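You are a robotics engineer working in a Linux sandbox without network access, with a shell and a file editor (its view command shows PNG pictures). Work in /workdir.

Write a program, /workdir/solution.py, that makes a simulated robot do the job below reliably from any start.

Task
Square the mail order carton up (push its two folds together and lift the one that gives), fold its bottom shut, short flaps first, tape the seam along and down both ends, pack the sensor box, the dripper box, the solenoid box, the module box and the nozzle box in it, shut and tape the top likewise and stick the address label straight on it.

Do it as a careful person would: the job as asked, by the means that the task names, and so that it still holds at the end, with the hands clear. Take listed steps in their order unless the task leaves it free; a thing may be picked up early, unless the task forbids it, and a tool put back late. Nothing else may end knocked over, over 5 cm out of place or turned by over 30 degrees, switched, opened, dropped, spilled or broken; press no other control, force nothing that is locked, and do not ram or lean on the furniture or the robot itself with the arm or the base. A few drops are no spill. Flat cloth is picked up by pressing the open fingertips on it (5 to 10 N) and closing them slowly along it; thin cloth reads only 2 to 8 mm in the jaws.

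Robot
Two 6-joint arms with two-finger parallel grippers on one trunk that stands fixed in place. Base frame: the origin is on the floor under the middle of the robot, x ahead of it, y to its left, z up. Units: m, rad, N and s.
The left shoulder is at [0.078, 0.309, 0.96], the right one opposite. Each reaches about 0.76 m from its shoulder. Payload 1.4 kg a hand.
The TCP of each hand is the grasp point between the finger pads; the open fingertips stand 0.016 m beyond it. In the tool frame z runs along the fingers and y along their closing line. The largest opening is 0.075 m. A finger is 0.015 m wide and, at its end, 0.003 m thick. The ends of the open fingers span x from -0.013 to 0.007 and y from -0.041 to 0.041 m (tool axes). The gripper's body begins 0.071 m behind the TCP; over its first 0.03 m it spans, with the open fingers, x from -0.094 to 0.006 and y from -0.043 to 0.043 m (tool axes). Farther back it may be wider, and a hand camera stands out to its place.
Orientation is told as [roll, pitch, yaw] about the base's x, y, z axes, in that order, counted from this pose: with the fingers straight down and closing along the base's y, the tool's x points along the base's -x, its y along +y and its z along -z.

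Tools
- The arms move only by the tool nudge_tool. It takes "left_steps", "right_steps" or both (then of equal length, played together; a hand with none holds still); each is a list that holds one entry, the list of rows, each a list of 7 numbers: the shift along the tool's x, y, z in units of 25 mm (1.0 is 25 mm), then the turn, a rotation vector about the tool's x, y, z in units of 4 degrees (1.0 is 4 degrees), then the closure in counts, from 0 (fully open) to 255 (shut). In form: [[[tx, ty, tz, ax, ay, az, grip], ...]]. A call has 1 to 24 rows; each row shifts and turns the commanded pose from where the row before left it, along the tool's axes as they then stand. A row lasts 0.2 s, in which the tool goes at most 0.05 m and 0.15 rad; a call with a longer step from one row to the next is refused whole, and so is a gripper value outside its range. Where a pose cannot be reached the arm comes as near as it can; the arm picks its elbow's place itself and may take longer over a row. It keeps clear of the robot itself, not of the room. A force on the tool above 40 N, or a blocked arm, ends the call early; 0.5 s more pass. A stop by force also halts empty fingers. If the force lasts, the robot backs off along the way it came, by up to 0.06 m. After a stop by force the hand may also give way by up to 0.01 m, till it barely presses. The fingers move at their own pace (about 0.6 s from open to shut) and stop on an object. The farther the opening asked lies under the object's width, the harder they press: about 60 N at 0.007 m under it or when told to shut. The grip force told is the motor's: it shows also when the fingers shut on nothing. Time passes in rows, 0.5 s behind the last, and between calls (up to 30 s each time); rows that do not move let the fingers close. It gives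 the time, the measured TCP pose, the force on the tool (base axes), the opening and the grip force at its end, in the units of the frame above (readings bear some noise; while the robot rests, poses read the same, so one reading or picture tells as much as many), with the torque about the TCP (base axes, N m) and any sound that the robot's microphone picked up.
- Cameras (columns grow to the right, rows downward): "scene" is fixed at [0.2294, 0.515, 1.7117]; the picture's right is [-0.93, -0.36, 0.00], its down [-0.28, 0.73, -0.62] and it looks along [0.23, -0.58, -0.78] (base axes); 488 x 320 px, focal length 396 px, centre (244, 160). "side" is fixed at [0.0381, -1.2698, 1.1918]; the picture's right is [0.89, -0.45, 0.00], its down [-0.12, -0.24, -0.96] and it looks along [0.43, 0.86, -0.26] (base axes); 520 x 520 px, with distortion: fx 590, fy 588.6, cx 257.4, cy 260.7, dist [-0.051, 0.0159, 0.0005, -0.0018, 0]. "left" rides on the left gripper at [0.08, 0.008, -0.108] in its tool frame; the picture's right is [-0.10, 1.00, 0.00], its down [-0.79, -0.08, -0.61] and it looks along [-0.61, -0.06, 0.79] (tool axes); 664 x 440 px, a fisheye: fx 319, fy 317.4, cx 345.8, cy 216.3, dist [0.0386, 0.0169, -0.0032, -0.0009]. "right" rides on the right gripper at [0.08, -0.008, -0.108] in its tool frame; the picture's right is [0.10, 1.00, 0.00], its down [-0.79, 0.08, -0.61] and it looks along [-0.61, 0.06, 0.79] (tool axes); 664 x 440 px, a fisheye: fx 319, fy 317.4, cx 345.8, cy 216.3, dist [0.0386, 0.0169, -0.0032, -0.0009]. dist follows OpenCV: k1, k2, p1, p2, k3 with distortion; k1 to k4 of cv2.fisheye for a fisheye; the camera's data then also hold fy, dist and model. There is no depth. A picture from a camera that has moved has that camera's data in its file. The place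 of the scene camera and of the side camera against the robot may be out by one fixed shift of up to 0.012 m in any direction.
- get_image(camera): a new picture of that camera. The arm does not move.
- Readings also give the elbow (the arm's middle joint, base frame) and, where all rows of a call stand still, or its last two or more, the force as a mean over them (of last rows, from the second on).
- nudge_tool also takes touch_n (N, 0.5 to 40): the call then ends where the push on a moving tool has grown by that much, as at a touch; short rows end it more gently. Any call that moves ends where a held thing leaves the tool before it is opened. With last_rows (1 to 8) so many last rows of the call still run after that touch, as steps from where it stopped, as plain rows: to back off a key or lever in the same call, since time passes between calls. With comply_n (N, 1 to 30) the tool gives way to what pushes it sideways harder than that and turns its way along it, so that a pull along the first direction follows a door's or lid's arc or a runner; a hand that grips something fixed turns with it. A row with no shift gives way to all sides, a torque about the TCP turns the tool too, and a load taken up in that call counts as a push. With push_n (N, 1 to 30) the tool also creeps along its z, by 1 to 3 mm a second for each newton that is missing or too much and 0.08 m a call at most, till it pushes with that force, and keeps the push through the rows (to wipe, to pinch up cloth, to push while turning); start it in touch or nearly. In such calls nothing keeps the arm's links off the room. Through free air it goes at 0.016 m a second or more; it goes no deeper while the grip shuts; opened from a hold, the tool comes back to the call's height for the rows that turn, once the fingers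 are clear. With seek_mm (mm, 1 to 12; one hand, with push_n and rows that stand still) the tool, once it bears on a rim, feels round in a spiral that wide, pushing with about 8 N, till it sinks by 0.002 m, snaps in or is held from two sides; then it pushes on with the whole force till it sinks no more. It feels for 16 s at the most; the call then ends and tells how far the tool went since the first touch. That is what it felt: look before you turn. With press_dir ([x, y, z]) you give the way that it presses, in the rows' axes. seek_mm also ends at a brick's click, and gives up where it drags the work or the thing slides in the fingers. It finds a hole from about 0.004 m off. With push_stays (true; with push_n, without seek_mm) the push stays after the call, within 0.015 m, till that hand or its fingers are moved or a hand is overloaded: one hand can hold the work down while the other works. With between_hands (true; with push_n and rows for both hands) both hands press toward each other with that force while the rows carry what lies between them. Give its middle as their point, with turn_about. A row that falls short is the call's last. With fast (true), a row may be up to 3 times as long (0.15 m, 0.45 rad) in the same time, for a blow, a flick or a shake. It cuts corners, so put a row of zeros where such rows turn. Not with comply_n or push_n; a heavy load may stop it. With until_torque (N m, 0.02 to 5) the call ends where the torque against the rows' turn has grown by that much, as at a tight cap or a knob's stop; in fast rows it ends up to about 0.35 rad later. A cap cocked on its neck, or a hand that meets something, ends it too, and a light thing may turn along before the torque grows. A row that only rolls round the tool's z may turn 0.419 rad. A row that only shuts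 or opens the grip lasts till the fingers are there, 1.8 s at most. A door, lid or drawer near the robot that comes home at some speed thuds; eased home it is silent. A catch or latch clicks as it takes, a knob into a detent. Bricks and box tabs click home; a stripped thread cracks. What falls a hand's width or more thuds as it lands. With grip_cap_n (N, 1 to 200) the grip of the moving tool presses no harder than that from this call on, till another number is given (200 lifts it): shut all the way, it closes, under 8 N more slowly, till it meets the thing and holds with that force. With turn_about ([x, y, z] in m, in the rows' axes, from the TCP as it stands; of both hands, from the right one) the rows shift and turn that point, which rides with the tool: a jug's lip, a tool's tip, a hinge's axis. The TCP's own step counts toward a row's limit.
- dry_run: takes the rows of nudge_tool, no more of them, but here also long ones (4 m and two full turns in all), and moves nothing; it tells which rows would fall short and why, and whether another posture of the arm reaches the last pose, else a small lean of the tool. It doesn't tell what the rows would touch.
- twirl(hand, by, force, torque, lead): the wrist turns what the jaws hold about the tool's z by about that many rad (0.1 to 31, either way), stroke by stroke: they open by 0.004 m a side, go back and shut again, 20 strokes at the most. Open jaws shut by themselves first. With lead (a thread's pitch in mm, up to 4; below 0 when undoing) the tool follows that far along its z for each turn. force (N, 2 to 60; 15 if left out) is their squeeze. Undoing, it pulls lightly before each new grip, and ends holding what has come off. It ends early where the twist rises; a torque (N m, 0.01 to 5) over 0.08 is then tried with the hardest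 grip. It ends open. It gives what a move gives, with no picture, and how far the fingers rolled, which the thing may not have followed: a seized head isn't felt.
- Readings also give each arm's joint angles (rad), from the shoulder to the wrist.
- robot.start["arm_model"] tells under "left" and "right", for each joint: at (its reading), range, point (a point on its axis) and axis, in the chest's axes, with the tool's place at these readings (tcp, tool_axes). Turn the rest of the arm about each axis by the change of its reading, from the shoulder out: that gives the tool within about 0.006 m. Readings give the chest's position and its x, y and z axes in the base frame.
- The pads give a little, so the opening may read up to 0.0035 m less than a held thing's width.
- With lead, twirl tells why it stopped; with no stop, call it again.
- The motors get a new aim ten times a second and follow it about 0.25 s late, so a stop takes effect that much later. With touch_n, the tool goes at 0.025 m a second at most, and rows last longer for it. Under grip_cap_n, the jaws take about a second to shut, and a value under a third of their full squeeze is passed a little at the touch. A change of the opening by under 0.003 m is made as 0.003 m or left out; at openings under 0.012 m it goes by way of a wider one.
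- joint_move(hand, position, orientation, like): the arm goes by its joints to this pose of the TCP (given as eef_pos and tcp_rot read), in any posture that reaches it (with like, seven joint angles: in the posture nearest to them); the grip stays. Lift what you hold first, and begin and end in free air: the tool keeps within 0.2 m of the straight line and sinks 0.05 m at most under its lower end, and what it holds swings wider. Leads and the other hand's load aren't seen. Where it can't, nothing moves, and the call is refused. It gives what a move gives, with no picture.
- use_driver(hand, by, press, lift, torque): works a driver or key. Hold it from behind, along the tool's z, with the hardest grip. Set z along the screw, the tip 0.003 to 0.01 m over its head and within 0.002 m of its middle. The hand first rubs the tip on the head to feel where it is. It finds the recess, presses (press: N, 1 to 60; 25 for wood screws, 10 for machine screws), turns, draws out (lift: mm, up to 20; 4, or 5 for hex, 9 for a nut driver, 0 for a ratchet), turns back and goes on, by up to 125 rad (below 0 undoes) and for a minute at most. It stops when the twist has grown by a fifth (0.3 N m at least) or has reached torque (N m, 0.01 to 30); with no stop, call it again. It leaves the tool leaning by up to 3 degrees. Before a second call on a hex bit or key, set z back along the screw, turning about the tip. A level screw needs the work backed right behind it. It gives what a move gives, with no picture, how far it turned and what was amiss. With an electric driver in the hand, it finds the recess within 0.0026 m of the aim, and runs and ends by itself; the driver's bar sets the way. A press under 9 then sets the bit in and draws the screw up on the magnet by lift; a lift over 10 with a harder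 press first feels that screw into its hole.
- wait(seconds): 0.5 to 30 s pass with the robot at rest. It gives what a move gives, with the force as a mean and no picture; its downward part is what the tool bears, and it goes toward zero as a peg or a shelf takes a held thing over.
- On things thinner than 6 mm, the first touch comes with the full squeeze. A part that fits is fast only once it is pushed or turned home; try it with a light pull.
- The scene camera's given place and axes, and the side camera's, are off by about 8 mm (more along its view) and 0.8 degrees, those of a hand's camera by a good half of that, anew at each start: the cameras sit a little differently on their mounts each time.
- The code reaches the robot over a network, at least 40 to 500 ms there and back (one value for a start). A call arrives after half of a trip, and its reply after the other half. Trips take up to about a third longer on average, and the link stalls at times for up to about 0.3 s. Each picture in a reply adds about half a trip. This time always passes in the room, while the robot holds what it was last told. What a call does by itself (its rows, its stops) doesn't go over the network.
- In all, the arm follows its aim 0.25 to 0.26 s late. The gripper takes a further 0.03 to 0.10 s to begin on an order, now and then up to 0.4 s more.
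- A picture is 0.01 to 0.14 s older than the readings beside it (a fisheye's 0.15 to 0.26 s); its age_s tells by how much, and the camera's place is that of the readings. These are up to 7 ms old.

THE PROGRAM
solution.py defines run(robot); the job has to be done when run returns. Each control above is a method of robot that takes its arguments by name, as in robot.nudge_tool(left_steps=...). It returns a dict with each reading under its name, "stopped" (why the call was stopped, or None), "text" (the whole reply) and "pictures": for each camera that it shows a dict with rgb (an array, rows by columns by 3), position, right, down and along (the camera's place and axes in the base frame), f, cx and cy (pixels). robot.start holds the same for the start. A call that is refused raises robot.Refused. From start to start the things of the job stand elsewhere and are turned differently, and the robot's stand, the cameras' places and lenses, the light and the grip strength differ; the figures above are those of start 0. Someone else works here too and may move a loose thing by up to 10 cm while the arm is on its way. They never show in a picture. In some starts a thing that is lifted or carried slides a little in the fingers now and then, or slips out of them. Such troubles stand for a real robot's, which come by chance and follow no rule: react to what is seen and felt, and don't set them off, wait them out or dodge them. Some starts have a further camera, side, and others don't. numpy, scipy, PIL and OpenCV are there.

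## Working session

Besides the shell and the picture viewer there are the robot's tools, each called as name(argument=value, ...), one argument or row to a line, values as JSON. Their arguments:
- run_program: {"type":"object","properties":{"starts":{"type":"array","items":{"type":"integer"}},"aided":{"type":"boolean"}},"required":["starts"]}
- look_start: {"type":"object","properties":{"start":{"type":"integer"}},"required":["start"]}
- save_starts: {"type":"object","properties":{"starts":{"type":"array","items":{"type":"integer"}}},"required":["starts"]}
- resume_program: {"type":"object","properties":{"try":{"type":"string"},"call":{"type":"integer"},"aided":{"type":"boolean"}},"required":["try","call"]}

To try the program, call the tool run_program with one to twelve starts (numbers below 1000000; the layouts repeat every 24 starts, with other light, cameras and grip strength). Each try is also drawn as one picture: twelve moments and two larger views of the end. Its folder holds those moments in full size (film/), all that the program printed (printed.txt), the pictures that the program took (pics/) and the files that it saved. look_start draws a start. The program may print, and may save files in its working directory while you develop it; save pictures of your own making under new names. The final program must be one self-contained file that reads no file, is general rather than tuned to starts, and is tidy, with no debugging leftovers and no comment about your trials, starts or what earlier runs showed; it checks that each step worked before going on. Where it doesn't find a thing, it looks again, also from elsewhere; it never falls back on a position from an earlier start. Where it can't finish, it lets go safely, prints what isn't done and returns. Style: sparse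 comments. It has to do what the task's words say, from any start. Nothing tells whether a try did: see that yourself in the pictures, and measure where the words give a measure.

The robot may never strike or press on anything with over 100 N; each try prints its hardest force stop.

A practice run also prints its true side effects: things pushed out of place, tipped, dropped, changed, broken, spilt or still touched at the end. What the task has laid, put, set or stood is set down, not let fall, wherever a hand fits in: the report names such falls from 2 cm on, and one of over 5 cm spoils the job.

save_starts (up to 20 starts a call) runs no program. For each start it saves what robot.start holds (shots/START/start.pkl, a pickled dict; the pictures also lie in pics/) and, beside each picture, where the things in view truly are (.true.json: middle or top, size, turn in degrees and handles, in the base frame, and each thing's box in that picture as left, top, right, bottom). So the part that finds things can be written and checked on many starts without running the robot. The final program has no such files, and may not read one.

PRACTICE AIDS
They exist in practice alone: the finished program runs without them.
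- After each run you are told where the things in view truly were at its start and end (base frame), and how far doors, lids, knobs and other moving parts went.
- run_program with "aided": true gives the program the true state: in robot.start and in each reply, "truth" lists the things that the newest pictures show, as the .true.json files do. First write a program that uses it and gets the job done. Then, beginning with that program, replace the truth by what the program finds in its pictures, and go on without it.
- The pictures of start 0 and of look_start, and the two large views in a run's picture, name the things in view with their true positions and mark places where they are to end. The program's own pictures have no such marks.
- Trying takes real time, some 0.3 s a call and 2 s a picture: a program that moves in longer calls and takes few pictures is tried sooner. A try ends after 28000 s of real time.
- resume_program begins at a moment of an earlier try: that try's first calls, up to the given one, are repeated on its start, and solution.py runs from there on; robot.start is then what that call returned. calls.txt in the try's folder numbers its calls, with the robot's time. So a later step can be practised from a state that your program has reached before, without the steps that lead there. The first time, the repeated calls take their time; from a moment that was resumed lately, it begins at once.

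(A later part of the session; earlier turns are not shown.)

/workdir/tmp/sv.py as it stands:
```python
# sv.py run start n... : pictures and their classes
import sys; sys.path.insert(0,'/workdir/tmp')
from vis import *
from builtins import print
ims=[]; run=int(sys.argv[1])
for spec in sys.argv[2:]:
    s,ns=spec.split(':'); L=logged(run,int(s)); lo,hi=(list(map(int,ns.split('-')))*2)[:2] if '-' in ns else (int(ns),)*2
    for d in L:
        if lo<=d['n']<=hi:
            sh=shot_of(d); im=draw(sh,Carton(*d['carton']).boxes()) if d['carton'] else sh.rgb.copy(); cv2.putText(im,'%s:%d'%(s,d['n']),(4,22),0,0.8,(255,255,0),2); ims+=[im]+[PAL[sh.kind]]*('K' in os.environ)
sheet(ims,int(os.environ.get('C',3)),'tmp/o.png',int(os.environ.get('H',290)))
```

```bash
cd /workdir && cat src/aid.py src/dev.py exp24.py exp36.py && cat tmp/vis.py | head -40 && grep -n "release" -A6 src/arm.py | head -20
```

```text
GOT = []
def truth_carton(seen, guess, G):
    c = guess.but(); got = set()
    for n, t in seen.items():
        w = n.split()
        if w[0] != 'carton' or 'now' not in t: continue
        if w[2] == 'wall': c.shear = (180 - t['now'] if w[1] == 'back' else t['now']) * D2R
        else: c.flaps[int(w[2] == 'top'), WALLS.index(w[1])] = t['now'] * D2R; got.add((int(w[2] == 'top'), WALLS.index(w[1])))
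    idx, P = ([0], [seen['carton']['centre']]) if 'carton' in seen else ([], [])
    for n, t in seen.items():
        w = n.split()
        if w[0] == 'carton' and 'now' in t:
            idx.append(WALLS.index(w[1]) + {'wall': 0, 'bottom': 4, 'top': 8}[w[2]]); P.append(t['centre'])
    if len(idx) < 4: return None
    loc = c.but(T=np.eye(4)).plates()[0][idx, :3, 3]; P = np.array(P)
    R = Rot.align_vectors(P - P.mean(0), loc - loc.mean(0))[0].as_matrix()
    c.T = G @ pose(P.mean(0) - R @ loc.mean(0), R); GOT[:] = got
    return c
def level(c):
    """the true carton, set level on its nearest face; and its tilt"""
    R = c.T[:3, :3]; k = np.argmax(np.abs(R[2])); v = R[:, k] * np.sign(R[2, k]); a = np.cross(v, EZ); tilt = math.asin(norm(a))
    if tilt > 0.15: return c, tilt
    M = pose(c.middle[:3, 3]); d = c.but(T=M @ pose(np.zeros(3), rotv(a)) @ inv(M) @ c.T)
    low = min(P[2, 3] - np.abs(P[2, :3]) @ half for P, half in d.boxes())
    if not d.stands: low = min(P[2, 3] - np.abs(P[2, :3]) @ half for P, half in d.boxes()[:4])
    return d.but(T=pose((TABLE - low) * EZ) @ d.T), tilt
def carton_error(c, t):
    d = (c.middle - t.middle)[:3, 3] * 1e3; a = logr(c.T[:3, :3] @ t.T[:3, :3].T) / D2R
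    return norm(d[:2]), norm(a), (c.shear - t.shear) / D2R, ((c.flaps - t.flaps)[t.upper] / D2R).round().astype(int)
def say(c):
    m = c.middle; k = 1 if c.stands else 0
    return '%s %.3f %.3f yaw %.0f sh %.0f fl %s %s' % (('lies', 'up%d' % c.upper)[c.stands], *m[:2, 3], wrap(math.atan2(m[1, k], m[0, k]) / D2R, 180), c.shear / D2R, *(c.flaps / D2R).round().astype(int))
NAMES = {'gun': 'red tape gun', 'feeder': 'address label', **{n: n + ' box' for n in BOXES}}
class Aided:
    """compares with the true state, and puts it in place of finds that are far off"""
    override = False
    def aid_frame(self):
        t = truth_carton(self.link.truth, self.carton, np.eye(4))
        self.G = self.carton.T @ inv(level(t)[0].T) if t else np.eye(4)
    def aid_lift(self, *a): pass
    def aid_step(self, words):
        self.tag = words; save(self, str(self.link.n)); print('[%d %.0fs] == %s' % (self.link.n, self.link.t, words))
    def aid_carton(self, c, share, how):
        if not self.link.aided:
            print('  [%d] %s %.2f %s' % (self.link.n, how, share, say(c))); return c, share
        t = truth_carton(self.link.fresh, self.carton, self.G)
        if t is None or (how == 'see' and t.stands and len({g for g in GOT if g[0] == t.upper}) < 4):
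            self.link.get_image(camera='side' if 'side' in self.link.start['pictures'] else 'scene'); t = truth_carton(self.link.fresh, self.carton, self.G)
        if t is None: print('  no truth'); return c, share
        t, tilt = level(t); e = carton_error(c, t)
        bad = e[0] > 5 or e[1] > 2.5 or abs(e[2]) > 4 or share < 0.65 or (how == 'see' and t.stands and np.abs(e[3]).max() > 8)
        print('  [%d] %s %s%s | share %.2f err %.0f mm %.1f deg sh %.0f %s%s' % (self.link.n, how, say(t), ' TILT %.0f' % (tilt / D2R) * (tilt > 0.04), share, *e, ' BAD' * bool(bad)))
        with open('finds.pkl', 'ab') as f: pickle.dump((self.link.n, how, (t.T, t.shear, t.flaps), (c.T, c.shear, c.flaps), share), f)
        return (t.but(), 1.0) if bad and self.override else (c, share)
    def aid_thing(self, name, T, half, share, old=None):
        t = self.link.fresh.get(NAMES.get(name)) or (old is None and self.link.truth.get(NAMES.get(name)))
        if not t: print('  [%d] %s %.2f %s' % (self.link.n, name, share, T[:2, 3])); return T, half, share
        Q = self.G @ pose(t['centre'], rz((t['yaw'] + 90 * (name == 'feeder')) * D2R))
        if name in BOXES and Q[:3, 0] @ (T if old is None else old)[:3, 0] < 0: Q = Q @ pose(np.zeros(3), rz(math.pi))
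        d, a = apart(T, Q); bad = d > 0.009 or a > 0.12 or share < 0.45
        print('  [%d] %s %s %s | share %.2f err %.0f mm %.0f deg%s%s' % (self.link.n, 'seek' if old is None else 'glance', name, Q[:3, 3], share, d * 1e3, a / D2R, ' BAD' * bool(bad), '' if old is None else ' moved %.0f' % (apart(Q, old)[0] * 1e3)))
        return (Q, self.things[name][1], 1.0) if bad and self.override and old is not None else (T, half, share)
    def aid_gun(self, x, share):
        t = self.link.fresh.get(NAMES['gun']); true = None
        if t:
            gun = self.right.T @ inv(self.grasp); v = np.array(t['centre']) - t['handles'][0]; true = round(math.atan2(v @ gun[:3, 2], v @ gun[:3, 0]) / D2R, 1)
        print('  [%d] gun check' % self.link.n, (x[:3] * 1e3).round(1), round(x[3] / D2R, 1), 'true', true, 'share %.2f' % share)
    def aid_note(self, tag, *arms):
        if not self.link.aided: return
        keep, self.tag = self.tag, tag; self.shoot(*arms, 'scene'); self.tag = keep
        t = truth_carton(self.link.fresh, self.carton, self.G); out = say(t) if t and not arms else ''
        for arm in self.arms:
            h = self.link.fresh.get(NAMES.get({'label': 'feeder'}.get(arm.holds, arm.holds)))
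            if h: out += ' %s off %s' % (arm.holds, (1e3 * (apply(inv(arm.T), apply(self.G, h['centre'])) - (inv(self.grasp)[:3, 3] if arm.holds != 'label' else 0))).round())
        if tag == 'packed': out = ' '.join('%s %s' % (n[:3], (1e3 * apply(inv(self.slot(n, self.carton)), apply(self.G, h['centre']))).round()) for n in self.packed if (h := self.link.fresh.get(NAMES[n])))
        print('  [%d] %s %s' % (self.link.n, tag, out))


import pickle, os, time
np.set_printoptions(precision=3, suppress=True, linewidth=200)
import builtins
def print(*a):
    with open('log.txt', 'a') as f: builtins.print(*a, file=f)
class Link:
    def __init__(self, robot, n=0):
        self.robot, self.n, self.start, self.Refused = robot, n, robot.start, robot.Refused
        self.truth, self.fresh, self.t, self.known = {}, {}, 0, set(); self.aided = 'truth' in robot.start
        self.note(robot.start)
    def note(self, r):
        for t in r.get('truth', []) or []:
            self.truth[t['name'].replace('mail order ', '')] = self.fresh[t['name'].replace('mail order ', '')] = t
    def __getattr__(self, name):
        def call(**kw):
            r = getattr(self.robot, name)(**kw)
            self.n += 1; self.last = r; self.t = r.get('time_s', self.t)
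            if name == 'get_image': self.note(r)
            else: self.fresh = {}
            for line in r['text'].split('\n'):
                key = ''.join(ch for ch in line if ch.isalpha())[:40]
                if 'heard' in line: print('      [%d] %s' % (self.n, line))
                elif key not in self.known and not line.startswith(('left_', 'right_', 'chest', 'time_s')) and name != 'get_image': self.known.add(key); print('      [%d] TEXT %s' % (self.n, line[:250]))
            return r
        return call

def save(b, name):
    d = {k: v for k, v in b.__dict__.items() if k not in ('link', 'last_fit')}
    pickle.dump((b.link.n, pack(d), b.link.truth), open('ck_%s.pkl' % name, 'wb'))
def pack(d):
    import io
    class P(pickle.Pickler):
        def reducer_override(self, o):
            if type(o).__name__ in ('Arm', 'Carton', 'View'): return (dict, ([('_cls', type(o).__name__)] + list(o.__dict__.items()),))
            return NotImplemented
    f = io.BytesIO(); P(f).dump(d); return f.getvalue()
def unpack(o, memo):
    if isinstance(o, dict) and '_cls' in o:
        if id(o) not in memo:
            x = memo[id(o)] = object.__new__(globals()[o['_cls']]); x.__dict__.update({k: unpack(v, memo) for k, v in o.items() if k != '_cls'})
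        return memo[id(o)]
    if isinstance(o, dict): return {k: unpack(v, memo) for k, v in o.items()}
    if isinstance(o, (list, tuple)): return type(o)(unpack(v, memo) for v in o)
    return o
def upgrade(b):
    taped = b.__dict__.pop('taped', None); fresh = Job(type('L', (), {'start': pickle.load(open('/workdir/shots/0/start.pkl', 'rb'))}))
    if taped is not None and b.carton: b.carton = Carton(b.carton.T, b.carton.shear, b.carton.flaps, taped)
    for k, v in vars(fresh).items(): b.__dict__.setdefault(k, v)
    for a, f in zip(b.arms, fresh.arms):
        for k, v in vars(f).items(): a.__dict__.setdefault(k, v)
def load(robot, run, start, name):
    n, d, truth = pickle.load(open('/workdir/runs/%03d_start%d/ck_%s.pkl' % (run, start, name), 'rb'))
    b = Job.__new__(Job); b.__dict__.update(unpack(pickle.loads(d), {}))
    upgrade(b); b.link = Link(robot, n); b.link.truth = {**truth, **b.link.truth}
    return b
def guarded(b):
    import traceback
    try: b.work()
    except Exception: print(traceback.format_exc())
    print('END t %.0f cpu %.0f taped %d packed %d gun %d label %d' % (b.link.t, time.process_time(), b.taped, len(b.packed), b.gun_home, b.labelled))
def pics(b,tag,cams=('side',)):
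    for c in cams:
        r=b.link.get_image(camera=c); cv2.imwrite('%s_%s.png'%(tag,c),r['pictures'][c]['rgb'][...,::-1])
def errs(b):
    for a in b.arms:
        if a.hand[0] in getattr(b, 'shown', 'lr'): print('     ', a.hand[0], 'err mm', ((a.T - a.goal)[:3, 3] * 1e3).round(0), 'deg', (logr(a.T[:3, :3] @ a.goal[:3, :3].T) / D2R).round(0), 'F', a.force, 'gap', a.gap)
def felt(a):
    pts, axes, T = chain(a.hand, a.q)
    J = np.cross(axes, apply(T, a.point) - pts)
    tau = STIFF * (a.q_cmd - a.leads[a.way, np.arange(6)] - a.q) - (weight_torques(a.hand, a.q, a.load) - weight_torques(a.hand, a.q)) * -1
    w = np.array([1, .5, .6, 3, 4, 4.])
    return np.linalg.lstsq(J * w[:, None], tau * w, rcond=None)[0]
def peek(b,arm,target,eye_dir,dist,tag):
    """points the hand's camera at a target from a direction"""
    d=unit(eye_dir); roll,j1,j2=grid(np.arange(-180,180,15)*D2R,(-0.3,0,0.3),(-0.5,-0.25,0))
    up=np.array([-d[1],d[0],0.]); C=pose(np.array(target)+d*dist,frame(-d,x=up)@rz(roll)@ry(j1)@rx(j2))
    T=C@inv(arm.mount); k=b.choose(arm,T[:,None],b.everything(),cost=abs(j1)+abs(j2))
    b.reach(arm,T[k]); r=b.link.get_image(camera=arm.hand); cv2.imwrite(tag+'.png',r['pictures'][arm.hand]['rgb'][...,::-1])

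def record(b,shot,pic,spheres,reply):
    p={k:v for k,v in pic.items() if k!='rgb'}; c=b.carton
    d=dict(n=b.link.n,t=b.link.t,name=shot.name,pic=p,png=cv2.imencode('.png',pic['rgb'])[1],T=shot.T,spheres=spheres,tint=shot.tint,truth=reply.get('truth'),
           tag=getattr(b,'tag',''),carton=c and (c.T,c.shear,c.flaps.copy()),states={a.hand:a.state() for a in b.arms},goals={a.hand:a.goal for a in b.arms},tools={a.hand:a.T for a in b.arms},things=dict(b.things),holds=[a.holds for a in b.arms],grasp=getattr(b,'grasp',None),gaps=[a.gap for a in b.arms])
    with open('shots.pkl','ab') as f: pickle.dump(d,f)

def aim_of(arm, reply):
    pts, axes, T = chain(arm.hand, arm.q)
    tau = (np.cross(axes, T[:3, 3] - pts) * reply[arm.hand + '_contact_force']).sum(-1) + axes @ reply[arm.hand + '_moment']
    return arm.q - tau / STIFF
def resume(robot, options):
    """loads the checkpoint whose joint readings fit"""
    def off(o):
        b = load(robot, *o); return sum(norm(a.q - joints_of(a.hand, robot.start[a.hand + '_joint angles'])) for a in b.arms)
    return load(robot, *min(options, key=off))

def run(robot):
    guarded(Job(Link(robot)))

def run(robot):
    b = resume(robot, [(85, 1, '186'), (85, 1, '154'), (85, 16, '179'), (85, 16, '162'), (85, 15, '142'), (85, 13, '133'), (85, 7, '128')])
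    for _ in range(8):
        step = b.next_step()
        if step[0].startswith(('slide', 'bend')): break
        b.attempt(*step)
import sys; sys.path.insert(0,'/workdir/tmp')
from col import *
PAL=np.array([(90,130,190),(128,128,128),(190,140,80),(255,120,0),(255,0,0),(0,0,255),(0,160,0),(0,220,220),(255,255,0),(160,0,200),(255,255,255),(30,30,30),(255,0,255)],np.uint8)
def start_shots(s,cams=('scene','side','left','right')):
    st=pickle.load(open(f'shots/{s}/start.pkl','rb')); arms=[Arm(h) for h in SIDE]
    for a in arms: a.read(st)
    B=[a.body(a.q) for a in arms]; sph=(np.vstack([b[0] for b in B]),np.concatenate([b[1] for b in B]))
    return {c:Shot(st['pictures'][c],View(st['pictures'][c]).T,sph) for c in cams}
def draw(shot,boxes,z=1,im=None,col=(0,255,0)):
    im=cv2.resize(shot.rgb,None,fx=z,fy=z,interpolation=cv2.INTER_CUBIC) if im is None else im
    poses=np.array([b[0] for b in boxes]); halves=np.array([b[1] for b in boxes]); idx,pts,dirs=edge_samples(halves,0.008)
    uv,n,far,seen=in_view(shot,place(poses,idx,pts),place(poses,idx,pts+0.002*dirs),poses,halves)
    for u in uv[seen]: im[int((u[1]+.5)*z),int((u[0]+.5)*z)]=col; im[int((u[1]+.5)*z)-1:int((u[1]+.5)*z)+1,int((u[0]+.5)*z)]=col
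    return im
def sheet(ims,cols,name,h=None):
    h=h or ims[0].shape[0]; ims=[cv2.resize(i,(int(i.shape[1]*h/i.shape[0]),h),interpolation=cv2.INTER_AREA) if i.shape[0]!=h else i for i in ims]
    rows=[np.hstack(ims[i:i+cols]) for i in range(0,len(ims),cols)]; W=max(r.shape[1] for r in rows)
    cv2.imwrite(name,np.vstack([np.pad(r,((0,0),(0,W-r.shape[1]),(0,0))) for r in rows])[...,::-1])
def logged(run,s):
    out=[]
    with open(f'/workdir/runs/{run:03d}_start{s}/shots.pkl','rb') as f:
        while True:
            try: out.append(pickle.load(f))
            except EOFError: return out
def shot_of(d):
    s=Shot({**d['pic'],'rgb':cv2.imdecode(d['png'],1)},d['T'],d['spheres'],d['tint']); s.name=d['name']; return s
def ck(run,s,name):
    n,d,truth=pickle.load(open(f'/workdir/runs/{run:03d}_start{s}/ck_{name}.pkl','rb')); b=Job.__new__(Job); b.__dict__.update(unpack(pickle.loads(d),{})); upgrade(b); return b
def yaw_of(T): return math.atan2(T[1,0],T[0,0])/D2R
99:    def release(self):
100-        self.load = self.holds = self.held = None
101-
102-    def heading(self, p):
103-        return math.atan2(p[1] - self.base[1], p[0] - self.base[0])
104-
105-    def solve(self, T):
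```

```bash
cd /workdir && grep -n "stopped\|Couldn\|took\|thing\|^STEP\|^==" runs/085_start4/log.txt | sed -n 1,40p | cut -c1-200
```

```text
4:[65 123s] == find the things on the table
22:took nozzle 0.059 [-3.3 -0.3  2.3]
29:took solenoid 0.0444 [1.2 0.  2.5]
31:      [121] TEXT stopped in row 12 (left hand): the held thing left the tool; the commanded pose is now the measured one
32:stopped: stopped in row 12 (left hand): the held thing left the tool; the commanded pose is now the measured one [] [('left', array([-0.07,  0.6 ,  0.09, -0.73,  0.02, -0.24]), array([ 0.2, -0.3, -
33:Couldn't make room: a move was stopped
34:[123 220s] == look things over
43:Couldn't look things over: the solenoid isn't found
44:[163 286s] == look things over
53:Couldn't look things over: the solenoid isn't found
54:[202 352s] == look things over
63:Couldn't look things over: the solenoid isn't found
64:[244 413s] == look things over
73:Couldn't look things over: the solenoid isn't found
74:Gave up trying to look things over
```

```bash
cd /workdir && sed -n 20,44p runs/085_start4/log.txt | cut -c1-200; cat tmp/col.py | head -12; K=1 C=3 H=330 python3 tmp/sv.py 085 4:131-147
```

```text
restage nozzle left 1.0 [0. 0.]
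  [98] glance nozzle [0.662 0.101 0.755] | share 0.51 err 6 mm 1 deg moved 3
took nozzle 0.059 [-3.3 -0.3  2.3]
   to [0.528 0.35 ]
  [104] carry  nozzle off [ 4. -0. -3.]
  [109] seek nozzle [0.528 0.346 0.755] | share 0.50 err 6 mm 0 deg
  [113] seek nozzle [0.528 0.346 0.755] | share 0.95 err 5 mm 2 deg
restage solenoid left 1.0 [0. 0.]
  [117] glance solenoid [0.428 0.1   0.76 ] | share 1.09 err 2 mm 0 deg moved 2
took solenoid 0.0444 [1.2 0.  2.5]
   to [0.403 0.35 ]
      [121] TEXT stopped in row 12 (left hand): the held thing left the tool; the commanded pose is now the measured one
stopped: stopped in row 12 (left hand): the held thing left the tool; the commanded pose is now the measured one [] [('left', array([-0.07,  0.6 ,  0.09, -0.73,  0.02, -0.24]), array([ 0.2, -0.3, -0.3
Couldn't make room: a move was stopped
[123 220s] == look things over
  [129] see lies 0.491 -0.319 yaw 18 sh 2 fl [0 0 0 0] [0 0 0 0] | share 0.96 err 2 mm 0.1 deg sh 0 [0 0 0 0]
  [135] seek solenoid [0.448 0.216 0.777] | share 0.22 err 22 mm 77 deg BAD
  [140] seek solenoid [0.448 0.216 0.777] | share 0.10 err 27 mm 85 deg BAD
  [143] seek solenoid [0.448 0.216 0.777] | share 0.26 err 27 mm 44 deg BAD
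  [147] seek solenoid [0.448 0.216 0.777] | share 0.23 err 33 mm 78 deg BAD
  [152] seek solenoid [0.448 0.216 0.777] | share 0.28 err 17 mm 73 deg BAD
  [158] seek solenoid [0.448 0.216 0.777] | share 0.28 err 19 mm 70 deg BAD
  [163] seek solenoid [0.448 0.216 0.777] | share 0.04 err 25 mm 36 deg BAD
Couldn't look things over: the solenoid isn't found
[163 286s] == look things over
import pickle,json,sys
sys.path.insert(0,'/workdir')
from solution import *
def truth(s):
    T={}
    for cam in ('scene','side','left','right'):
        for t in json.load(open(f'shots/{s}/pics/000_{cam}.true.json'))['things']: T[t['name'].replace('mail order ','')]=t
    return T
def true_carton(T):
    if 'carton' in T: c=T['carton']; return pose([*c['centre'][:2],TABLE+CARD/2],rz((c['yaw']+90)*D2R))
    t=T.get('carton front bottom flap'); a=t['axis']; R=rz(math.atan2(a[1],a[0])-math.pi/2)
    return pose([*(np.array(t['pivot'])+HIGH_LONG*R[:,0])[:2],TABLE+CARD/2],R)
```

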